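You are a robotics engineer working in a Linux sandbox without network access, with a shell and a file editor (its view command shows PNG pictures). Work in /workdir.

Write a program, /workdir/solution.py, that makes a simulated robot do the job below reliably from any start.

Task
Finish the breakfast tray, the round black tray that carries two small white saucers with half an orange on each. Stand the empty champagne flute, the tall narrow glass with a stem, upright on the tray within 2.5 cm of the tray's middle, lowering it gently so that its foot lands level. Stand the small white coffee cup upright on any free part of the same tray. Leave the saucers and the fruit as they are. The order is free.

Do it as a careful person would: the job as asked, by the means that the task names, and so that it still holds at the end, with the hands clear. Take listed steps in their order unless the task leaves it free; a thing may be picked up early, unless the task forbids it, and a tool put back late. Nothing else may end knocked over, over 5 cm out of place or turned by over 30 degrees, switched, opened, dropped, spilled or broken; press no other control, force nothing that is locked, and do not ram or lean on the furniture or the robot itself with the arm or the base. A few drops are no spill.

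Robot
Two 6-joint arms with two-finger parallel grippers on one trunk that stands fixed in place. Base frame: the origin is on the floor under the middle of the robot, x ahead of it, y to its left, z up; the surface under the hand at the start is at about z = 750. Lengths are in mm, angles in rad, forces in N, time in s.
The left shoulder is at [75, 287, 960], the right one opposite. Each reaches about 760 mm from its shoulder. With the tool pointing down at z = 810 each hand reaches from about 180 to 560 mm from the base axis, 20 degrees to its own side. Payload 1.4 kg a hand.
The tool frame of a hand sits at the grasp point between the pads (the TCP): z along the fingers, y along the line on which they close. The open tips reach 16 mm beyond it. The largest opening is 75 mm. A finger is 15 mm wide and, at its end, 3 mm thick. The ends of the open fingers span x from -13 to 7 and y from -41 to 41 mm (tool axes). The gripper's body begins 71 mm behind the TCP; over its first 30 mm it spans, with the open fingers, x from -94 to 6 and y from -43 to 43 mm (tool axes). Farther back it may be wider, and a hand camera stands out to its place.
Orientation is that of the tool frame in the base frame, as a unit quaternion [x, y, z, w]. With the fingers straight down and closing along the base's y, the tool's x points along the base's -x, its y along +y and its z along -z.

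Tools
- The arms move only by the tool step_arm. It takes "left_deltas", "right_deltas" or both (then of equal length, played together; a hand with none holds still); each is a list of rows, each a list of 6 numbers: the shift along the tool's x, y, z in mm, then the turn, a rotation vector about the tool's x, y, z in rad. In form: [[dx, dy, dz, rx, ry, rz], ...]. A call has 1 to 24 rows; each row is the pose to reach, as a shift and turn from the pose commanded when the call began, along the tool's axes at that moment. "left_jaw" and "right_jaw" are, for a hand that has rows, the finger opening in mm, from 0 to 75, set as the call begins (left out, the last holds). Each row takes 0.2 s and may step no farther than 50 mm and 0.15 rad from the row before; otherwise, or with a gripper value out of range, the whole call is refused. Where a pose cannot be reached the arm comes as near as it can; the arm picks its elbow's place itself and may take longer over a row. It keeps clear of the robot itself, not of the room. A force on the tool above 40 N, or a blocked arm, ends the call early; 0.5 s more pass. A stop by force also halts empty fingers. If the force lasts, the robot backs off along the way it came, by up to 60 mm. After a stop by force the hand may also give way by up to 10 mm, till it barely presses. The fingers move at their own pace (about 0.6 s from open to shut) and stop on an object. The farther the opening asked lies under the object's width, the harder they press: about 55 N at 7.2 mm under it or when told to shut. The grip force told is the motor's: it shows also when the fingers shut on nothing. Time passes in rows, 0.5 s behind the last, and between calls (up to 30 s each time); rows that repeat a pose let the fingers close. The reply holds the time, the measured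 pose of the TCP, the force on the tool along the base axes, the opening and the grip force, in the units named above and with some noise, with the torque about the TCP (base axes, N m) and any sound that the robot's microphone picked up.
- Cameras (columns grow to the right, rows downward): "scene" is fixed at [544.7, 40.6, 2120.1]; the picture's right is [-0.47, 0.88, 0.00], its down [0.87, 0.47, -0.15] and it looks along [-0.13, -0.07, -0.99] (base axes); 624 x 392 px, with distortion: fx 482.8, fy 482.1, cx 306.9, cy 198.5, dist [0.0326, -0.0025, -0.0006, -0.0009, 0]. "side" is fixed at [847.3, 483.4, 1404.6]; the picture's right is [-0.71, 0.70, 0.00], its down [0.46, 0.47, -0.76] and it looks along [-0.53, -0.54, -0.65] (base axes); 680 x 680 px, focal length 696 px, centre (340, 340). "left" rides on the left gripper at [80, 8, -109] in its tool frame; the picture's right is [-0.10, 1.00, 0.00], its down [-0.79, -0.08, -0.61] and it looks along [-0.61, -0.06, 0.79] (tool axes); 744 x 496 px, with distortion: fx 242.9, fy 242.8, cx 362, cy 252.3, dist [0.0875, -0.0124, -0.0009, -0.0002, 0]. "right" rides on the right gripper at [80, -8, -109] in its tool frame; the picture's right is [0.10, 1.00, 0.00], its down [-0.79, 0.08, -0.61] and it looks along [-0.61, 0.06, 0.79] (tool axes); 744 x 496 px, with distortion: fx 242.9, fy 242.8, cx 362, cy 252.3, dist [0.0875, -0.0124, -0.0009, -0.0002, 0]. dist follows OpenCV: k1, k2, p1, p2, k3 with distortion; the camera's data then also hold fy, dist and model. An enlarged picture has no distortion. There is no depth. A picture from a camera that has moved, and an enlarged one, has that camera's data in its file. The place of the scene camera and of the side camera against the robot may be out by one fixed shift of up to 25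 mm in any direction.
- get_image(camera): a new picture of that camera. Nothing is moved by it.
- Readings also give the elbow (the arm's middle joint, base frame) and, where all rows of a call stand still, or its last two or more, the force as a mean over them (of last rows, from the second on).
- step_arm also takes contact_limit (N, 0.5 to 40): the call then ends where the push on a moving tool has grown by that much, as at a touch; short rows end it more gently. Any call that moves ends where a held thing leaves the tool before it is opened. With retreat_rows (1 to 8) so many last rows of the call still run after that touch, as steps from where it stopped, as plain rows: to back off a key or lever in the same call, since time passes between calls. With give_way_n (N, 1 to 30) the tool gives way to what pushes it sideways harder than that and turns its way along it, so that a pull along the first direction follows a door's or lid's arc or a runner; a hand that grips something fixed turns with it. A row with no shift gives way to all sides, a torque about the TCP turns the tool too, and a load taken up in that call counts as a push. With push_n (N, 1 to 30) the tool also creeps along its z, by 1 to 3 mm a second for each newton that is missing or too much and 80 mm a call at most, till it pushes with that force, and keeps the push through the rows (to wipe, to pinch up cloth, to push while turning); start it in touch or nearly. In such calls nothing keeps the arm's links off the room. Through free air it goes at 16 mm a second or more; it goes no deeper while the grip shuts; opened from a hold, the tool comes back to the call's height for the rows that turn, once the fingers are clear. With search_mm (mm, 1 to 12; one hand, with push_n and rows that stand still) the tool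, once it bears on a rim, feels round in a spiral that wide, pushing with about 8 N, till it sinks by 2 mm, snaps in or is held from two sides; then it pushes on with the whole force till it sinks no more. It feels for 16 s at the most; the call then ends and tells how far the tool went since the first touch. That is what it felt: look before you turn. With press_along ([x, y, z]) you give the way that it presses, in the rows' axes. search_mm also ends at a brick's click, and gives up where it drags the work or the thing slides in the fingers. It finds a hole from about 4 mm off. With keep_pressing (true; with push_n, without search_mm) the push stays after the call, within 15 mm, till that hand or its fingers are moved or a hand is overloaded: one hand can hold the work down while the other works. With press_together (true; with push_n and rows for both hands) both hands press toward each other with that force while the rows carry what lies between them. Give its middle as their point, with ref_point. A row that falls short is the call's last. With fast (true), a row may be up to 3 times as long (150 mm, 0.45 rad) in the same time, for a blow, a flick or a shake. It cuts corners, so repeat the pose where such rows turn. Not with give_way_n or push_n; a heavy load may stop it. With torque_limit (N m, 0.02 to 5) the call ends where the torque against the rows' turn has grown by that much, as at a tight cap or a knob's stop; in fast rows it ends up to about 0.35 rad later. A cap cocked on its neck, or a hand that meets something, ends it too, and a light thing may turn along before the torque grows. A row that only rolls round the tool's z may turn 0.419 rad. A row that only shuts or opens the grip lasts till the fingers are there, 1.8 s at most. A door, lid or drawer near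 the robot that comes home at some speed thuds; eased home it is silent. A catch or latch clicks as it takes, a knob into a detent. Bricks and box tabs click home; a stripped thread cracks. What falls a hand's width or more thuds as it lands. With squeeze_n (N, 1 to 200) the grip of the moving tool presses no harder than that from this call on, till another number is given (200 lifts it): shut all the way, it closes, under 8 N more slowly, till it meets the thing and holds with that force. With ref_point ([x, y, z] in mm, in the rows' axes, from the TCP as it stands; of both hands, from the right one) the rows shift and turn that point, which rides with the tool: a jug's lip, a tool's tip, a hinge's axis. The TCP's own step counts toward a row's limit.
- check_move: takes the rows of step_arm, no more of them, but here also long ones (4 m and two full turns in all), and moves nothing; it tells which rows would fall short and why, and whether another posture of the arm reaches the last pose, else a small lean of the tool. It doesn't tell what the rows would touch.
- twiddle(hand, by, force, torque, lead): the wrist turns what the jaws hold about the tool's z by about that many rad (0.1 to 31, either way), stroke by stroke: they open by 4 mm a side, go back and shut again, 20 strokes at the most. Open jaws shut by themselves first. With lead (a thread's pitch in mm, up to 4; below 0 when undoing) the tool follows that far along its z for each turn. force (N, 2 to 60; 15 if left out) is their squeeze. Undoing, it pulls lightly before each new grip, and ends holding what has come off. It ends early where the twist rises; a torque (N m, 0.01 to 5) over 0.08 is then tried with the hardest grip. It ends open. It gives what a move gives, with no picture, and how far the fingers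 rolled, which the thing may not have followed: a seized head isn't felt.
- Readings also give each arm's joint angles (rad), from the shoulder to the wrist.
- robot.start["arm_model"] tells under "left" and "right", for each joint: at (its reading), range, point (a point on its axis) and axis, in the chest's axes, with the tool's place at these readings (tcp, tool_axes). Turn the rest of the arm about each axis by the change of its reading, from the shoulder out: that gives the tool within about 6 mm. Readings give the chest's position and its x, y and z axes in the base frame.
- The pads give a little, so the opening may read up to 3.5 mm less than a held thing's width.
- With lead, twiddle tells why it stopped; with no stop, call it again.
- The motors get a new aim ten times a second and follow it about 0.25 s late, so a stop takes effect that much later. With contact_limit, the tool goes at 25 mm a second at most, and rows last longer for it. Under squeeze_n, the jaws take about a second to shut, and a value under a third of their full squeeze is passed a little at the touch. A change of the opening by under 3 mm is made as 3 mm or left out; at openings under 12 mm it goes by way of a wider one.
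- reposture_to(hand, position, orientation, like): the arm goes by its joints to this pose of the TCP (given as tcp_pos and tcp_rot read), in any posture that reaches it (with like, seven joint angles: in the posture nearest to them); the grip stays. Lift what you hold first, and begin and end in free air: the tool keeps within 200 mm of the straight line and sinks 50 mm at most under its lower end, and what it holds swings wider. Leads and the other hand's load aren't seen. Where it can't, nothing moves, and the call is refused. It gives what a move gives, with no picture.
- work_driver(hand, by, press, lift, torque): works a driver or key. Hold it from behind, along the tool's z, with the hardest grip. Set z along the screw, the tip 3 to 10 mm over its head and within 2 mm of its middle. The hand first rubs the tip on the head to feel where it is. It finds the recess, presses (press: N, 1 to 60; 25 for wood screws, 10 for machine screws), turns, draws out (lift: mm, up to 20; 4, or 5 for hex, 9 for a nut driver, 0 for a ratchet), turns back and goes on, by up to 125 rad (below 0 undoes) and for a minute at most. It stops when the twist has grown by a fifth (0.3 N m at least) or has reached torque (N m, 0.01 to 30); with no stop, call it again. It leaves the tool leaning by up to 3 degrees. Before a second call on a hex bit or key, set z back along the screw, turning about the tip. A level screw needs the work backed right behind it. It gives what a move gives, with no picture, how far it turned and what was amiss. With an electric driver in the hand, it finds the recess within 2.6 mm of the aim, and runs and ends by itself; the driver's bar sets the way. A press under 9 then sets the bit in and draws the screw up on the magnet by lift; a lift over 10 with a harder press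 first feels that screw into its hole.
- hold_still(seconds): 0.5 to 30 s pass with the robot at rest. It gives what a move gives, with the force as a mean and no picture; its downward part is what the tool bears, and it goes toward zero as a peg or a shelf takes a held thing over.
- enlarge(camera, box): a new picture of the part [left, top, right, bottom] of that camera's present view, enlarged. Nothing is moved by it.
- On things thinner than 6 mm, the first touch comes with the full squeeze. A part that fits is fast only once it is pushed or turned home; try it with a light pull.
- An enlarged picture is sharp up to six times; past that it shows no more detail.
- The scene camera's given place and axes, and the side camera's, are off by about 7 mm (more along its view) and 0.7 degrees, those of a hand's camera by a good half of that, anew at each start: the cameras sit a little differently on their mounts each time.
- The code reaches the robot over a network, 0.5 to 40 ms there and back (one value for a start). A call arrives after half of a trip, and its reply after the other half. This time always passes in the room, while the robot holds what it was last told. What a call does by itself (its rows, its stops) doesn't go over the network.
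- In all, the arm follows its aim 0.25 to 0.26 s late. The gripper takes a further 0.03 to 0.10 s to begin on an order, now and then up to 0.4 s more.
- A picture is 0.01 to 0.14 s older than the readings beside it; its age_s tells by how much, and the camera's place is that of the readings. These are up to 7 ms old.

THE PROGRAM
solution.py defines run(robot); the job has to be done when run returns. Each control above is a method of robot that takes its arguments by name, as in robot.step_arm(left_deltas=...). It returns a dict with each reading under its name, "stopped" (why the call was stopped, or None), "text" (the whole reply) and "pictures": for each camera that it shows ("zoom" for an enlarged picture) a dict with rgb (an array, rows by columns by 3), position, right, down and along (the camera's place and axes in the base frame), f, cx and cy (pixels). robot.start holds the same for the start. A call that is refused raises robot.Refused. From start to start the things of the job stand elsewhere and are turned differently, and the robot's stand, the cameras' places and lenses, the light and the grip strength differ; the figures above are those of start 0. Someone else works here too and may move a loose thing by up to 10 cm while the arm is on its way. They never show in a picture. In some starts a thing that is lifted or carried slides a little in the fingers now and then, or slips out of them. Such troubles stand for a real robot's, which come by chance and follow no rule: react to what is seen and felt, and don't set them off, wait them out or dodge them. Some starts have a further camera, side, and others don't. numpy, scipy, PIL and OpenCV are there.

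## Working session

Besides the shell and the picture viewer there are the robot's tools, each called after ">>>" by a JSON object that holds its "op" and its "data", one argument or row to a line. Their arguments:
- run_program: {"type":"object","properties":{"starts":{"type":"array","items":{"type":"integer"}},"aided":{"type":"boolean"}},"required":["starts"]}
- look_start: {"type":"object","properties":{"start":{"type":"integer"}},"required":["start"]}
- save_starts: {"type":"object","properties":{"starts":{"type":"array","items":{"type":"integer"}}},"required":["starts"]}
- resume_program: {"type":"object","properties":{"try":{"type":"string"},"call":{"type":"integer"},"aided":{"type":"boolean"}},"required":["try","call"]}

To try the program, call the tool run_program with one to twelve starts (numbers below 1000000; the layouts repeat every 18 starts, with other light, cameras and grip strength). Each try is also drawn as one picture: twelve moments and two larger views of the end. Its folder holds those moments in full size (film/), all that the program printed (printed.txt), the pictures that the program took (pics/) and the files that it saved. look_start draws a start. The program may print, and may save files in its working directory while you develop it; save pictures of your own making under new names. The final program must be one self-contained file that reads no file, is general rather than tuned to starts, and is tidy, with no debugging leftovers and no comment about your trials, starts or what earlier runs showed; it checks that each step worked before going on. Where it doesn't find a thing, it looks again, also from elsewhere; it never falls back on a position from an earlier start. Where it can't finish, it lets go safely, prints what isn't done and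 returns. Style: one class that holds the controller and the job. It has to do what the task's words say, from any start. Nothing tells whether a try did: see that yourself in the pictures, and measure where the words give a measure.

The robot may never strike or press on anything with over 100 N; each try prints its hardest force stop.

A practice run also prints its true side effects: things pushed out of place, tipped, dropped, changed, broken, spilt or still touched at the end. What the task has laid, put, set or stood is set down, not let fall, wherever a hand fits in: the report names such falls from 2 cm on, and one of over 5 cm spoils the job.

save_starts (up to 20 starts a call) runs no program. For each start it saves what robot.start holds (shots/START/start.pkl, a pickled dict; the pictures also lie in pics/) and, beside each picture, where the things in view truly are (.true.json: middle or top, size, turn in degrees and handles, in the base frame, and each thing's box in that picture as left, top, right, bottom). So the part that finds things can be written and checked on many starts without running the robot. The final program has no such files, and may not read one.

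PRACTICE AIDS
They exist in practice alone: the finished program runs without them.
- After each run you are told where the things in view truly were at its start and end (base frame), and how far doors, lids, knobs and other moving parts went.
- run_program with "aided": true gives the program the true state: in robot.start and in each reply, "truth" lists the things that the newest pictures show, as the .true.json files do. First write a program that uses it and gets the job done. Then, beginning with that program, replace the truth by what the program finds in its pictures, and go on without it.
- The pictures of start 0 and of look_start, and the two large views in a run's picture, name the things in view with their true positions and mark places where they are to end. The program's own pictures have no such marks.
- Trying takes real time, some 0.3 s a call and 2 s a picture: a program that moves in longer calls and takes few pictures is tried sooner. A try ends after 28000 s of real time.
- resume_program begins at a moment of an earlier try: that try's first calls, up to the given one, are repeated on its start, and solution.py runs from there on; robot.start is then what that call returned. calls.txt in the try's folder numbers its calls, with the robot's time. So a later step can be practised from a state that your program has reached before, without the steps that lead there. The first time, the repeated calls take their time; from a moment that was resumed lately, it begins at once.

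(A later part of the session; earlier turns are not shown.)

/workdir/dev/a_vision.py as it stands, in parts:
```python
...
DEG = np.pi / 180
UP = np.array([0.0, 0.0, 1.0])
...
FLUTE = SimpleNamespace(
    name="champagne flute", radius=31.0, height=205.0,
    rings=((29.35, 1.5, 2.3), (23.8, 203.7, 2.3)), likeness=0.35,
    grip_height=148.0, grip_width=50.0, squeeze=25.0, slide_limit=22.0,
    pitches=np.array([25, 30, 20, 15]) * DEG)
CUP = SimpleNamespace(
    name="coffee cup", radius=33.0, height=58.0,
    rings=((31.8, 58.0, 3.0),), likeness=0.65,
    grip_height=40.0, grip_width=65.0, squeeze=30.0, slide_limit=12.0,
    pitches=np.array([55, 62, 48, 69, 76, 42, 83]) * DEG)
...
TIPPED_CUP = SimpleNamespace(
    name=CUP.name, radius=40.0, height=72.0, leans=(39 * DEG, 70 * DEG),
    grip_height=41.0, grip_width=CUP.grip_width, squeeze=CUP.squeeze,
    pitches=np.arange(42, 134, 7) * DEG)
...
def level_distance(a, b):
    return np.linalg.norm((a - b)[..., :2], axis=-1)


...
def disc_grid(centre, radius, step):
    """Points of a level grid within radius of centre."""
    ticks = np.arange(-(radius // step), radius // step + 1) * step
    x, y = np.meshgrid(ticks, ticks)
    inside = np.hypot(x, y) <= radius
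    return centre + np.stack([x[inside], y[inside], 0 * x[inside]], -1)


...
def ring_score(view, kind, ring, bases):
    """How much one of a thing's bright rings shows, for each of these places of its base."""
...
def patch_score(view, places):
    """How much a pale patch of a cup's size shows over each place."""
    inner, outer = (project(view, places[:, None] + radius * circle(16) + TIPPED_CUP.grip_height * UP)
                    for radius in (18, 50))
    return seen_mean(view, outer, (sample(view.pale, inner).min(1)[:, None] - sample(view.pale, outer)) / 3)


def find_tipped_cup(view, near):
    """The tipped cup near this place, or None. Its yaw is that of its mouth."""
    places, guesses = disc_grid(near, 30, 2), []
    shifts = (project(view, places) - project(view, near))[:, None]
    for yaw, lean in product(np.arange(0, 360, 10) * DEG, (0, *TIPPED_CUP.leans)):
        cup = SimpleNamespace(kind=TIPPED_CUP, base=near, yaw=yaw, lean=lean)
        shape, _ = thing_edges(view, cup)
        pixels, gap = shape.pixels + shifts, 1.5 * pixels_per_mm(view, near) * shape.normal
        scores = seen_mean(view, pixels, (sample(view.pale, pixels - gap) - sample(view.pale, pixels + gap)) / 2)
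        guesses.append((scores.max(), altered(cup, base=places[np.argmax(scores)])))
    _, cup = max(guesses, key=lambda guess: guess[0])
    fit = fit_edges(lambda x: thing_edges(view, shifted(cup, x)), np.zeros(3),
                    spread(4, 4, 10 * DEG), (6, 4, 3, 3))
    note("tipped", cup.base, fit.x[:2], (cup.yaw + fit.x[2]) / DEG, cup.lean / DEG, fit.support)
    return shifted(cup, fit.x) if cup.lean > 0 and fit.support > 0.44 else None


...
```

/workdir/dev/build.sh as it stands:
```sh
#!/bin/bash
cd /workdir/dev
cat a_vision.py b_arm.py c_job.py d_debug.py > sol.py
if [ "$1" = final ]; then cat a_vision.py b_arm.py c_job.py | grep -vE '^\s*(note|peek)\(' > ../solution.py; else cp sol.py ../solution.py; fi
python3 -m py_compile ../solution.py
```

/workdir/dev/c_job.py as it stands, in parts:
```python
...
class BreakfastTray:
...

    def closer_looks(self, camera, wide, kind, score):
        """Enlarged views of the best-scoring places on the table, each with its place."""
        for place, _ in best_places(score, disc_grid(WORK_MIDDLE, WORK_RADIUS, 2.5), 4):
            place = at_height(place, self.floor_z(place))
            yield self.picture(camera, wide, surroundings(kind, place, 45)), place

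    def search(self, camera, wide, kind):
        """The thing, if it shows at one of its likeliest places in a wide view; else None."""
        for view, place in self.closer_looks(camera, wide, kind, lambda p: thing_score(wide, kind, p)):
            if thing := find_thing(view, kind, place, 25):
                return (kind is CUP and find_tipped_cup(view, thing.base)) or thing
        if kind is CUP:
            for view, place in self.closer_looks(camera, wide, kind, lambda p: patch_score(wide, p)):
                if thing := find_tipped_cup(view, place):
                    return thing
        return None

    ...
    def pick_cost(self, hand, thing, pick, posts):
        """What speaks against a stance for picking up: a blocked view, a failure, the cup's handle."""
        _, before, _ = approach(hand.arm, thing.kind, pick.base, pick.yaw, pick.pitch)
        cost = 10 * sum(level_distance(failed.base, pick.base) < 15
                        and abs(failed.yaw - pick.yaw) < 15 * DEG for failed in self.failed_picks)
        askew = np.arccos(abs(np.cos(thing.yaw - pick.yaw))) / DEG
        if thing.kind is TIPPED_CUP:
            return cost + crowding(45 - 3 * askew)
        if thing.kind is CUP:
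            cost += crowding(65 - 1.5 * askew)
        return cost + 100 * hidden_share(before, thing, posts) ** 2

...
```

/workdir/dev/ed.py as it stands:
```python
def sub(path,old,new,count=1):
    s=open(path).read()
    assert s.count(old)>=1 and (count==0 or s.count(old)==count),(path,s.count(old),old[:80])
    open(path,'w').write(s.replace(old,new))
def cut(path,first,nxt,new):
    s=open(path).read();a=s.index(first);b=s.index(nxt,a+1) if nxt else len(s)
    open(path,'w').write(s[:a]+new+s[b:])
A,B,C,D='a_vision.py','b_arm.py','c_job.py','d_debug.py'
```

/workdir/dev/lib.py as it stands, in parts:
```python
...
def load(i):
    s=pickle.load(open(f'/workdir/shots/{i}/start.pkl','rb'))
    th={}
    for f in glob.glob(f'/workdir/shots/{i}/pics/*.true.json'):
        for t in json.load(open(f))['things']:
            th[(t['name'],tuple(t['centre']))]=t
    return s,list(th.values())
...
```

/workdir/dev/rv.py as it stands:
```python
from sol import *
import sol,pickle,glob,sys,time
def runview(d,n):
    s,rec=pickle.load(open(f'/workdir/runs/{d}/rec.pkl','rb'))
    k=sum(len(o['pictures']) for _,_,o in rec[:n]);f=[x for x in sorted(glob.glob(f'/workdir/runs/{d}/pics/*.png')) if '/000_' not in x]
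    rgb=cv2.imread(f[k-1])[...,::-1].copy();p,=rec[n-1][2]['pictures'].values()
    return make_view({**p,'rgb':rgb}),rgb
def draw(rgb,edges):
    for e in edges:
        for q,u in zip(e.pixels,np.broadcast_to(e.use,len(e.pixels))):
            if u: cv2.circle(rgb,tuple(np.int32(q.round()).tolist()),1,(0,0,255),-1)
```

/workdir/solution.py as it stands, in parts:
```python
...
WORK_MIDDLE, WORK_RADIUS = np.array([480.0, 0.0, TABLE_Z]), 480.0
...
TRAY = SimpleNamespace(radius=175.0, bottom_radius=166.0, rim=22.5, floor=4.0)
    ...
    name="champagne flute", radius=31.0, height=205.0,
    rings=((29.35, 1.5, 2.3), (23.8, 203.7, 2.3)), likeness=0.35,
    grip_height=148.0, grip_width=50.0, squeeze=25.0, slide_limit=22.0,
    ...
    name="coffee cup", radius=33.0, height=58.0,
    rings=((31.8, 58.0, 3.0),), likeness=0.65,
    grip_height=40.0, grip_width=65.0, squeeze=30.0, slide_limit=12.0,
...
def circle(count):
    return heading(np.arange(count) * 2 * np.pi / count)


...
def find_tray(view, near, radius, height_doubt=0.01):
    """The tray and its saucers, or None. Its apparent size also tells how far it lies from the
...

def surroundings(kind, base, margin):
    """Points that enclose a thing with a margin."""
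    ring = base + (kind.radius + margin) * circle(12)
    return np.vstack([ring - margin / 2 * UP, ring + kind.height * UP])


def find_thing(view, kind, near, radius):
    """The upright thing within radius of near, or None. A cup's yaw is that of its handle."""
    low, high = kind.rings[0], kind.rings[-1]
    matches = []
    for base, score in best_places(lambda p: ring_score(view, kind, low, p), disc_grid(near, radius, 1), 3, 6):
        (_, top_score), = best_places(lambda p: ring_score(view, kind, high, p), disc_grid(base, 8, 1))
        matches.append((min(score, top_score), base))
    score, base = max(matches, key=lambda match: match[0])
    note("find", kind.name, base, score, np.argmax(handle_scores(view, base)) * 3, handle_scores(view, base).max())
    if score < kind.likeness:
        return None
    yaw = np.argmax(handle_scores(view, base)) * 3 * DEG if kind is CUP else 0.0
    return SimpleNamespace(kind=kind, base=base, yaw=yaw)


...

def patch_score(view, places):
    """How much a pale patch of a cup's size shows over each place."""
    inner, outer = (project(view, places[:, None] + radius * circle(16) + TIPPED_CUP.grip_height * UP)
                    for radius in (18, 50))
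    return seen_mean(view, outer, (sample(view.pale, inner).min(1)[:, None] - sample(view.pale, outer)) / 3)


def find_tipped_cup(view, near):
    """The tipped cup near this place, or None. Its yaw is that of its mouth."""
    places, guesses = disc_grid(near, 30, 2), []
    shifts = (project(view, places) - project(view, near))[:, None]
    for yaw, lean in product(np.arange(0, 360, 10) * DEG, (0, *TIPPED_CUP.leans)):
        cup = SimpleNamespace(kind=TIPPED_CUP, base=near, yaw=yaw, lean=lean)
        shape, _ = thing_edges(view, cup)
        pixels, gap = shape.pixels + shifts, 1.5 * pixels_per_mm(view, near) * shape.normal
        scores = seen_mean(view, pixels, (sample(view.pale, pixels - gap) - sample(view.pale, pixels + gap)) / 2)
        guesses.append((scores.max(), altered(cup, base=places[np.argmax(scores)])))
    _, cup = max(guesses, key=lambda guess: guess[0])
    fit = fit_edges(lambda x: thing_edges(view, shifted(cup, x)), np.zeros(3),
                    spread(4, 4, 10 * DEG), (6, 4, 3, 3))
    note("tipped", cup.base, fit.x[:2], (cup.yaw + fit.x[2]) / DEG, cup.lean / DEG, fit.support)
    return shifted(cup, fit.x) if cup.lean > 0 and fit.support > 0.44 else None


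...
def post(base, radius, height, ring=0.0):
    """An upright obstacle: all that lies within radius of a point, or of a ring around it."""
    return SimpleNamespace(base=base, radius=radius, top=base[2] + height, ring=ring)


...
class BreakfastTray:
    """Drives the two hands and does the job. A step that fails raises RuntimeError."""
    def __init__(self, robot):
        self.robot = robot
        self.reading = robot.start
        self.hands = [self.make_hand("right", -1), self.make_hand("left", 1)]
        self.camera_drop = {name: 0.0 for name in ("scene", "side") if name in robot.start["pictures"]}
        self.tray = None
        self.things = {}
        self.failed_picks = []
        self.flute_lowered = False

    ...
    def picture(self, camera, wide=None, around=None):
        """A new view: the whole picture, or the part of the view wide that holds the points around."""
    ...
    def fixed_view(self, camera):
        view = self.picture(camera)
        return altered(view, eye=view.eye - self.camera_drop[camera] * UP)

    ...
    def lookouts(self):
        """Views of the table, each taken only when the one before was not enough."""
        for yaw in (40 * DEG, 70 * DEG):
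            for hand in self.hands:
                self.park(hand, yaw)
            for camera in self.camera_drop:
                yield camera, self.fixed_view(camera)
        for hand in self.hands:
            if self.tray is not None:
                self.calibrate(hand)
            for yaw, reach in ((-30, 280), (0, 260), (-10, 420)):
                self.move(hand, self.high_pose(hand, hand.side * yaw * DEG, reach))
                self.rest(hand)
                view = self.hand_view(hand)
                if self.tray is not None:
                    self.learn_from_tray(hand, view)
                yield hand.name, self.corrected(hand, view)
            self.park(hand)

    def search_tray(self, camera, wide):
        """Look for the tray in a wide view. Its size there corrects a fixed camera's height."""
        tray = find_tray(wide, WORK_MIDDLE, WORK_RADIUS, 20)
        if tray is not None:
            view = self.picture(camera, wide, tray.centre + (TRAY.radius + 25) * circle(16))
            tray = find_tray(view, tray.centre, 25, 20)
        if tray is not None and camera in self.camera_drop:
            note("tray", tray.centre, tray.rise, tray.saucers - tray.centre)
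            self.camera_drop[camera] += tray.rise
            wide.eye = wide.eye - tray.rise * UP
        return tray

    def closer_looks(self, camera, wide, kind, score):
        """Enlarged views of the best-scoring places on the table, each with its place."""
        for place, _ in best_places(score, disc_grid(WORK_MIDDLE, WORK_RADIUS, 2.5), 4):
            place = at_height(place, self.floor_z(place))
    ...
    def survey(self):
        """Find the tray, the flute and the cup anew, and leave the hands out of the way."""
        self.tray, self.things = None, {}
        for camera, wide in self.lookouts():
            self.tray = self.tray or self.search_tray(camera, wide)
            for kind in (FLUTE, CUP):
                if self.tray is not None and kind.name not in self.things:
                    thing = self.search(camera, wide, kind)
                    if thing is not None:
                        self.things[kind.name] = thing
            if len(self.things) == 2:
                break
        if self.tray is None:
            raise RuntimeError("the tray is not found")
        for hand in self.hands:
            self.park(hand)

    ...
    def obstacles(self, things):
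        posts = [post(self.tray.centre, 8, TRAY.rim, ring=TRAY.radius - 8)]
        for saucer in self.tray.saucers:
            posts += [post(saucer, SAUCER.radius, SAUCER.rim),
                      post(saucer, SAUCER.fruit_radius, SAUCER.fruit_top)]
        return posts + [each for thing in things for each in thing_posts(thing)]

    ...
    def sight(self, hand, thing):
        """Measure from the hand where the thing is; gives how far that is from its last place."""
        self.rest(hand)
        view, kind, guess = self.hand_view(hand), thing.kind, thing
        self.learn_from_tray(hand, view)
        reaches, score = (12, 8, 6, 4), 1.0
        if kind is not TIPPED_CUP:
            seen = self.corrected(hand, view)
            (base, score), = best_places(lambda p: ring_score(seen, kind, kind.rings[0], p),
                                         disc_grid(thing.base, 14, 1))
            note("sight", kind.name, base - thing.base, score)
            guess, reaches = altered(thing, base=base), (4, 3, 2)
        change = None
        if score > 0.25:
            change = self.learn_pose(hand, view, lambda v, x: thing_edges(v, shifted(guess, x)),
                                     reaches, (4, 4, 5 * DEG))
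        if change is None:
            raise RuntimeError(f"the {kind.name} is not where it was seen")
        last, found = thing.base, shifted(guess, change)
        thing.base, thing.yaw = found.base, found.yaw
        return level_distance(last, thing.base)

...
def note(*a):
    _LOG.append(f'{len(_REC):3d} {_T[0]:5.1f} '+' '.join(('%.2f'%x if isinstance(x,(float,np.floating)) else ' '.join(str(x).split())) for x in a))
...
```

View /tmp/m.png

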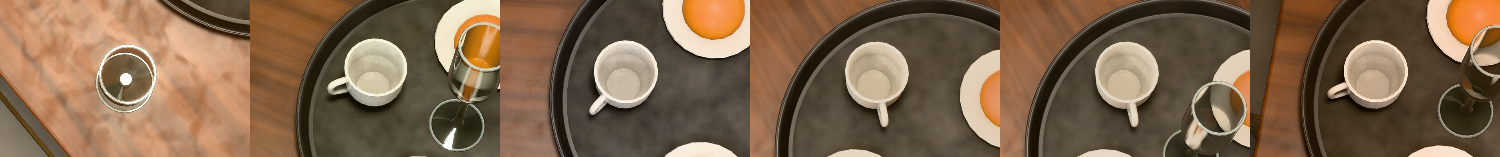

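```bash
cd /workdir/dev; cat > /tmp/e.py <<'EOF'
from ed import *
sub(A,'* DEG, (0, *TIPPED_CUP.leans)):','* DEG, TIPPED_CUP.leans):')
sub(A,'if cup.lean > 0 and fit.support > 0.44 else None','if fit.support > 0.44 else None')
sub(C,'''                return (kind is CUP and find_tipped_cup(view, thing.base)) or thing''','''                doubtful = kind is CUP and len(self.failures_at(thing.base)) in (2, 3)
                return (doubtful and find_tipped_cup(view, thing.base)) or thing''')
sub(C,'''    def closer_looks(''','''    def failures_at(self, place):
        return [pick for pick in self.failed_picks if level_distance(pick.base, place) < 20]

    def closer_looks(''')
sub(C,'''        cost = 10 * sum(level_distance(failed.base, pick.base) < 15
                        and abs(failed.yaw - pick.yaw) < 15 * DEG for failed in self.failed_picks)''','''        cost = 10 * sum(abs(failed.yaw - pick.yaw) < 15 * DEG for failed in self.failures_at(pick.base))''')
EOF
python3 - < /tmp/e.py && ./build.sh; cat > t15.py <<'EOF'
from rv import *
R=[]
for d in sorted(glob.glob('/workdir/runs/01[0-7]*')):
    d=d.split('/')[-1];seen=set()
    L=[l.replace('[',' ').replace(']',' ').replace('(',' ').replace(')',' ').replace(',',' ').split() for l in open(f'/workdir/runs/{d}/log.txt')];tr={};drop=0
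    s,rec=pickle.load(open(f'/workdir/runs/{d}/rec.pkl','rb'))
    for w in L:
        if len(w)<3:continue
        if w[2]=='truth':tr[w[4]]=np.array(w[5:9],float)
        if w[2]=='tray':drop+=float(w[6]);off=np.array(w[3:6],float)-tr['tray'][:3]
        if w[2]=='find':
            n=int(w[0]);p=np.array(w[5:8],float);cam=rec[n-1][1]['camera'];key=(w[4],cam,*(p//10))
            if key in seen:continue
            seen.add(key);v,rgb=runview(d,n);v.eye=v.eye-drop*UP*(cam=='scene');kind=CUP if w[4]=='cup' else FLUTE
            lab='other' if level_distance(p-off,tr[w[4]][:3])>40 else 'up' if tr[w[4]][3]<10 else 'tipped'
            lo=ring_score(v,kind,kind.rings[0],p[None])[0];hi=ring_score(v,kind,kind.rings[-1],disc_grid(p,8,1)).max()
            R.append((w[4],cam,lab,float(w[8]),lo,hi,patch_score(v,p[None]+17*UP)[0],d,n))
pickle.dump(R,open('/tmp/R.pkl','wb'))
for key in sorted({r[:3] for r in R}):
    X=np.array([r[3:7] for r in R if r[:3]==key]);print(key,len(X),'min',(X.min(0)*100).round(),'max',(X.max(0)*100).round())
print(sorted([(r[3],round(r[4],2).item(),round(r[5],2).item(),r[7],r[8]) for r in R if r[:3]==('flute','scene','up')])[:6])
print(sorted([(r[3],round(r[6],2).item(),r[1],r[7],r[8]) for r in R if r[0]=='cup' and r[2]!='up'])[-8:])
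EOF
python3 t15.py
```

```text
('cup', 'left', 'other') 46 min [-14. -30. -28. -30.] max [43. 21. 23.  3.]
('cup', 'right', 'other') 70 min [-15. -29. -23. -30.] max [47. 14. 19. 54.]
('cup', 'right', 'tipped') 3 min [ 23. -19. -10. -25.] max [ 31. -18.  -4.   2.]
('cup', 'scene', 'other') 38 min [ 13.  13.  13. -30.] max [55. 55. 55. 30.]
('cup', 'scene', 'tipped') 8 min [14. 14. 14.  4.] max [70. 71. 71. 88.]
('cup', 'scene', 'up') 120 min [67. 67. 67. 33.] max [100. 100. 100.  98.]
('cup', 'side', 'other') 27 min [  6.   6.   6. -30.] max [38. 39. 39. 26.]
('cup', 'side', 'tipped') 2 min [ 33.  33.  33. -30.] max [ 41.  41.  41. -24.]
('flute', 'scene', 'other') 1 min [6. 6. 8. 3.] max [6. 6. 8. 3.]
('flute', 'scene', 'up') 116 min [ 39.  54.  39. -30.] max [ 95.  95. 100. -17.]
[(0.39, 0.95, 0.39, '014_start43', 148), (0.47, 0.87, 0.47, '010_start16', 142), (0.49, 0.75, 0.49, '014_start44', 209), (0.51, 0.8, 0.51, '012_start32', 95), (0.51, 0.86, 0.51, '012_start30', 156), (0.53, 0.86, 0.53, '011_start21', 172)]
[(0.45, -0.3, 'right', '016_start67', 335), (0.46, -0.17, 'right', '011_start29', 241), (0.47, -0.27, 'right', '016_start67', 113), (0.5, -0.3, 'scene', '016_start67', 72), (0.51, -0.26, 'scene', '010_start20', 224), (0.54, -0.23, 'scene', '016_start71', 119), (0.55, -0.3, 'scene', '011_start29', 209), (0.7, 0.04, 'scene', '017_start55', 136)]
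```

```bash
cd /workdir/dev; cat > /tmp/e.py <<'EOF'
from ed import *
sub(A,'likeness=0.35','likeness=0.28');sub(A,'likeness=0.65','likeness=0.52')
s=open(A).read();a=s.index('def patch_score(');b=s.index('def find_tipped_cup(');blk=s[a:b];s=s[:a]+s[b:]
blk=blk.replace('TIPPED_CUP.grip_height * UP','50 * UP')
open(A,'w').write(s.replace('def surroundings(',blk+'def surroundings('))
sub(A,'''    if score < kind.likeness:
''','''    pale = patch_score(view, base[None])[0] > 0
    if score < kind.likeness or pale != (kind is CUP):
''')
sub(C,'self.camera_drop = {name: 0.0 for name in ("scene", "side") if name in robot.start["pictures"]}','''self.camera_shift = {name: np.zeros(3) for name in ("scene", "side")
                             if name in robot.start["pictures"]}''')
sub(C,'view.eye - self.camera_drop[camera] * UP','view.eye + self.camera_shift[camera]')
sub(C,'for camera in self.camera_drop:','for camera in self.camera_shift:')
cut(C,'    def search_tray(','    def failures_at(','''    def search_tray(self, camera, wide):
        """Look for the tray in a wide view. A fixed camera's place is then corrected so that it
        sees the tray at the table's height, and where the camera before it saw the tray."""
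        tray = find_tray(wide, WORK_MIDDLE, WORK_RADIUS, 20)
        if tray is not None:
            view = self.picture(camera, wide, tray.centre + (TRAY.radius + 25) * circle(16))
            tray = find_tray(view, tray.centre, 25, 20)
        self.tray = self.tray or tray
        if tray is not None and camera in self.camera_shift:
            note("tray", tray.centre, tray.rise, tray.saucers - tray.centre)
            shift = self.tray.centre - tray.centre - tray.rise * UP
            self.camera_shift[camera] += shift
            wide.eye = wide.eye + shift

''')
sub(C,'            self.tray = self.tray or self.search_tray(camera, wide)\n','            self.search_tray(camera, wide)\n')
sub(C,'disc_grid(thing.base, 14, 1)','disc_grid(thing.base, 20, 1)')
sub(C,'''        return posts + [each for thing''','''        if FLUTE.name not in self.things:  # it may stand there unseen
            posts.append(post(self.tray.centre, FLUTE.radius, FLUTE.height))
        return posts + [each for thing''')
EOF
python3 - < /tmp/e.py && ./build.sh; cat > e_blind.py <<'EOF'


# ======== practice hook: blind some cameras
_search=BreakfastTray.search;_st=BreakfastTray.search_tray
def _s(self,camera,wide,kind):
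    r=None if camera=='scene' else _search(self,camera,wide,kind)
    if camera!='scene': note('SEARCH',camera,kind.name,r and (r.base-self.tray.centre,r.yaw/DEG))
    return r
BreakfastTray.search=_s
EOF
cat e_blind.py >> ../solution.py; for d in ../runs/014*; do echo -n "$(basename $d):$(ls $d/pics/000_side.png 2>/dev/null | wc -l) "; done
```

```text
014_start39:1 014_start40:1 014_start42:1 014_start43:1 014_start44:1 014_start46:1 014_start49:1 014_start50:1 014_start51:1 014_start52:1 014_start53:1 014_start54:1 
```

>>> {"op": "run_program", "data": {
  "starts": [57,64],
  "aided": true
}}

```text
start 57: the program ran to its end; ended at 360 s after 687 calls; force stops 0; side effects: none; picture: runs/018_start57/film.png
truly, at the start (base frame, mm): champagne flute middle [449.0, -163.0, 852.0], turned -155.0 degrees; round tray middle [480.0, 100.0, 762.0], turned 180.0 degrees; coffee cup middle [255.0, -172.0, 779.0], turned -41.0 degrees; orange half middle [480.0, -5.0, 774.0], turned 180.0 degrees; saucer middle [480.0, -5.0, 756.0], turned 180.0 degrees; orange half middle [480.0, 205.0, 774.0], turned 180.0 degrees; saucer middle [480.0, 205.0, 756.0], turned 180.0 degrees
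truly, at the end (base frame, mm): champagne flute middle [485.0, 101.0, 856.0], turned -136.0 degrees; round tray middle [480.0, 100.0, 762.0], turned 180.0 degrees; coffee cup middle [375.0, 111.0, 783.0], turned 95.0 degrees; orange half middle [480.0, 205.0, 774.0], turned 180.0 degrees; saucer middle [480.0, 205.0, 756.0], turned 180.0 degrees
Setback: the coffee cup has slid in the fingers.
Setback: the coffee cup is not where it was seen.
Done: the champagne flute stands in its place on the tray.
Done: the coffee cup stands in its place on the tray.

start 64: the program ran to its end; ended at 160 s after 165 calls; force stops 0; side effects: none; picture: runs/018_start64/film.png
truly, at the start (base frame, mm): champagne flute middle [593.0, -133.0, 852.0], turned -48.0 degrees; round tray middle [530.0, 100.0, 762.0], turned 180.0 degrees; coffee cup middle [378.0, -202.0, 779.0], turned 47.0 degrees; orange half middle [530.0, 205.0, 774.0], turned 180.0 degrees; orange half middle [530.0, -5.0, 774.0], turned 180.0 degrees; saucer middle [530.0, 205.0, 756.0], turned 180.0 degrees; saucer middle [530.0, -5.0, 756.0], turned 180.0 degrees
truly, at the end (base frame, mm): champagne flute middle [534.0, 105.0, 856.0], turned -26.0 degrees; round tray middle [530.0, 100.0, 762.0], turned 180.0 degrees; coffee cup middle [440.0, 111.0, 783.0], turned 47.0 degrees; orange half middle [530.0, 205.0, 774.0], turned 180.0 degrees
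Done: the champagne flute stands in its place on the tray.
Done: the coffee cup stands in its place on the tray.
```

```bash
cd /workdir/dev; grep -hE "SEARCH|find| tray \[" ../runs/018*/log.txt | cut -c1-100 | head -44; ./build.sh; sed "s/r=None if camera=='scene'/r=None if camera in('scene','side')/; s/if camera!='scene':/if camera in('left','right'):/" e_blind.py >> ../solution.py
```

```text
  5   7.7 tray [480.2 92.3 750. ] -10.30 [[ -0.6 -104.9 0. ] [ 0.9 104.8 0. ]]
  7   7.7 tray [487.8 95.1 750. ] 0.29 [[ 0.6 -104.9 0. ] [ 0.2 105. 0. ]]
  8   7.7 find champagne flute [ 450. -171. 750.] 1.00 213 0.68
  8   7.7 SEARCH side champagne flute (array([ -30.2, -263.3, 0. ]), 0.0)
  9   7.7 find coffee cup [696. 307.5 750. ] 0.49 240 0.07
 10   7.7 find coffee cup [ 250.5 -172.5 750. ] 0.48 324 1.00
 11   7.7 find coffee cup [ 482.5 -146. 750. ] 0.19 177 0.11
 12   7.7 find coffee cup [ 359. -257. 750.] 0.24 60 0.48
 16   7.7 SEARCH side coffee cup None
 20  14.5 tray [480.2 92.4 750. ] -0.08 [[ -0.6 -104.8 0. ] [ 0.8 104.8 0. ]]
 22  14.5 tray [480.2 92.3 750. ] 0.13 [[ 0.6 -104.9 0. ] [ 0.1 105. 0. ]]
 23  14.5 find coffee cup [696. 307.5 750. ] 0.49 240 0.07
 24  14.5 find coffee cup [ 250. -171.5 750. ] 0.50 324 1.00
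 25  14.5 find coffee cup [ 482.5 -146. 750. ] 0.19 177 0.11
 26  14.5 find coffee cup [ 356. -259. 750.] 0.24 60 0.18
 30  14.5 SEARCH side coffee cup None
 38  24.4 find coffee cup [608.5 214.5 750. ] 0.51 309 0.11
 39  24.4 find coffee cup [ 655. -145.5 750. ] 0.23 336 0.78
 40  24.4 find coffee cup [ 247. -171. 750.] 0.89 318 0.84
 41  24.4 find coffee cup [430. 147.5 754. ] 0.21 267 0.31
 45  24.4 SEARCH right coffee cup None
 50  28.6 find coffee cup [ 667.5 -164. 750. ] 0.30 144 0.24
 51  28.6 find coffee cup [680. -31. 750.] 0.14 84 0.29
 52  28.6 find coffee cup [598.5 209.5 750. ] 0.43 102 0.19
 53  28.6 find coffee cup [ 673.5 -118.5 750. ] 0.07 294 0.74
 57  28.6 SEARCH right coffee cup None
 62  33.0 find coffee cup [636. 217. 750.] 0.39 300 0.10
 63  33.0 find coffee cup [ 682. -152.5 750. ] 0.30 69 0.27
 64  33.0 find coffee cup [465. 146.5 754. ] 0.36 105 0.13
 65  33.0 find coffee cup [471.5 -33. 754. ] 0.34 294 0.68
 69  33.0 SEARCH right coffee cup None
 78  44.5 find coffee cup [928.5 13. 750. ] 0.09 147 0.18
 79  44.5 find coffee cup [611.5 298. 750. ] 0.49 138 0.21
 80  44.5 find coffee cup [ 636.5 -205. 750. ] 0.02 156 0.90
 81  44.5 find coffee cup [ 399. -107.5 750. ] 0.11 330 0.11
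 83  44.5 SEARCH left coffee cup (array([ 65.8, 360.5, 0. ]), np.float64(-1.929897218564905))
124  65.6 unmoved tray [ 0.1 -1.7 0. ]
171 117.0 tray [480.2 92.2 750. ] -0.01 [[ -0.6 -104.8 0. ] [ 0.8 105.2 0. ]]
173 117.0 tray [480.1 92.2 750. ] -0.12 [[ 0.6 -104.9 0. ] [ 0.2 105. 0. ]]
174 117.0 find champagne flute [485.5 92.5 754. ] 0.94 183 0.56
174 117.0 SEARCH side champagne flute (array([5.3, 0.3, 4. ]), 0.0)
175 117.0 find coffee cup [696. 307.5 750. ] 0.47 240 0.09
176 117.0 find coffee cup [ 250.5 -172.5 750. ] 0.48 324 1.00
177 117.0 find coffee cup [398. 56. 754.] 0.39 42 0.42
```

>>> {"op": "run_program", "data": {
  "starts": [60,66],
  "aided": true
}}

```text
start 60: the program ran to its end; ended at 273 s after 333 calls; force stops 0; side effects: none; picture: runs/019_start60/film.png
truly, at the start (base frame, mm): champagne flute middle [454.0, -235.0, 852.0], turned -36.0 degrees; round tray middle [530.0, 50.0, 762.0], turned 180.0 degrees; coffee cup middle [293.0, -225.0, 779.0], turned -161.0 degrees; orange half middle [530.0, -55.0, 774.0], turned 180.0 degrees; saucer middle [530.0, -55.0, 756.0], turned 180.0 degrees; orange half middle [530.0, 155.0, 774.0], turned 180.0 degrees; saucer middle [530.0, 155.0, 756.0], turned 180.0 degrees
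truly, at the end (base frame, mm): champagne flute middle [539.0, 51.0, 856.0], turned -8.0 degrees; round tray middle [530.0, 50.0, 762.0], turned 180.0 degrees; coffee cup middle [424.0, 48.0, 783.0], turned -131.0 degrees
Setback: the coffee cup is not where it was seen.
Done: the champagne flute stands in its place on the tray.
Done: the coffee cup stands in its place on the tray.

start 66: the program ran to its end; ended at 347 s after 500 calls; force stops 0; side effects: none; picture: runs/019_start66/film.png
truly, at the start (base frame, mm): champagne flute middle [600.0, -123.0, 852.0], turned 178.0 degrees; round tray middle [580.0, 150.0, 762.0], turned 180.0 degrees; coffee cup middle [450.0, -140.0, 779.0], turned -164.0 degrees; orange half middle [580.0, 45.0, 774.0], turned 180.0 degrees; saucer middle [580.0, 45.0, 756.0], turned 180.0 degrees; orange half middle [580.0, 255.0, 774.0], turned 180.0 degrees; saucer middle [580.0, 255.0, 756.0], turned 180.0 degrees
truly, at the end (base frame, mm): champagne flute middle [583.0, 150.0, 856.0], turned -179.0 degrees; round tray middle [580.0, 150.0, 762.0], turned 180.0 degrees; coffee cup middle [474.0, 151.0, 783.0], turned -138.0 degrees
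Setback: the champagne flute has slid in the fingers.
Done: the champagne flute stands in its place on the tray.
Done: the coffee cup stands in its place on the tray.
```

```bash
cd /workdir/dev; for d in ../runs/019*; do grep -hE "SEARCH|Setback" $d/log.txt | cut -c1-100 | head -16; done
```

```text
 22  22.3 SEARCH right champagne flute (array([ -76.1, -284.6, 0. ]), 0.0)
 30  22.3 SEARCH right coffee cup None
 38  27.8 SEARCH right coffee cup (array([-227.6, -271.6, 0. ]), np.float64(228.0))
156 126.1 SEARCH right champagne flute None
164 126.1 SEARCH right coffee cup None
172 131.5 SEARCH right champagne flute None
176 131.5 SEARCH right coffee cup (array([-226.7, -272.7, 0. ]), np.float64(225.0))
181 136.3 SEARCH right champagne flute (array([ 8.3, -0.2, 4. ]), 0.0)
200 153.8 PRINT Setback: the coffee cup is not where it was seen.
224 175.1 SEARCH right champagne flute None
225 175.1 SEARCH right coffee cup (array([-165.1, -276.1, 0. ]), np.float64(201.0))
233 179.7 SEARCH right champagne flute None
239 184.0 SEARCH right champagne flute (array([8.9, 0.9, 4. ]), 0.0)
314 257.1 SEARCH right champagne flute None
318 257.1 SEARCH right coffee cup (array([-97.5, 4.9, 4. ]), np.float64(210.0))
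326 262.0 SEARCH right champagne flute None
 25  22.5 SEARCH right champagne flute None
 26  22.5 SEARCH right coffee cup (array([-120.1, -285.7, 0. ]), np.float64(198.0))
 34  27.1 SEARCH right champagne flute None
 39  31.6 SEARCH right champagne flute (array([ 18.9, -273.2, 0. ]), 0.0)
149  79.3 PRINT Setback: the champagne flute has slid in the fingers.
188 121.3 SEARCH right champagne flute None
189 121.3 SEARCH right coffee cup (array([-121.1, -286.7, 0. ]), np.float64(195.0))
197 125.8 SEARCH right champagne flute None
202 129.9 SEARCH right champagne flute (array([ 7.4, -280.2, 0. ]), 0.0)
341 217.3 SEARCH right champagne flute None
342 217.3 SEARCH right coffee cup (array([-121.1, -285.7, 0. ]), np.float64(198.0))
350 221.9 SEARCH right champagne flute None
355 226.0 SEARCH right champagne flute (array([ 2.4, -0.7, 4. ]), 0.0)
434 300.8 SEARCH right champagne flute None
439 300.8 SEARCH right coffee cup (array([-144. , 2.3, 4. ]), np.float64(340.4217352313994))
447 305.9 SEARCH right champagne flute None
```

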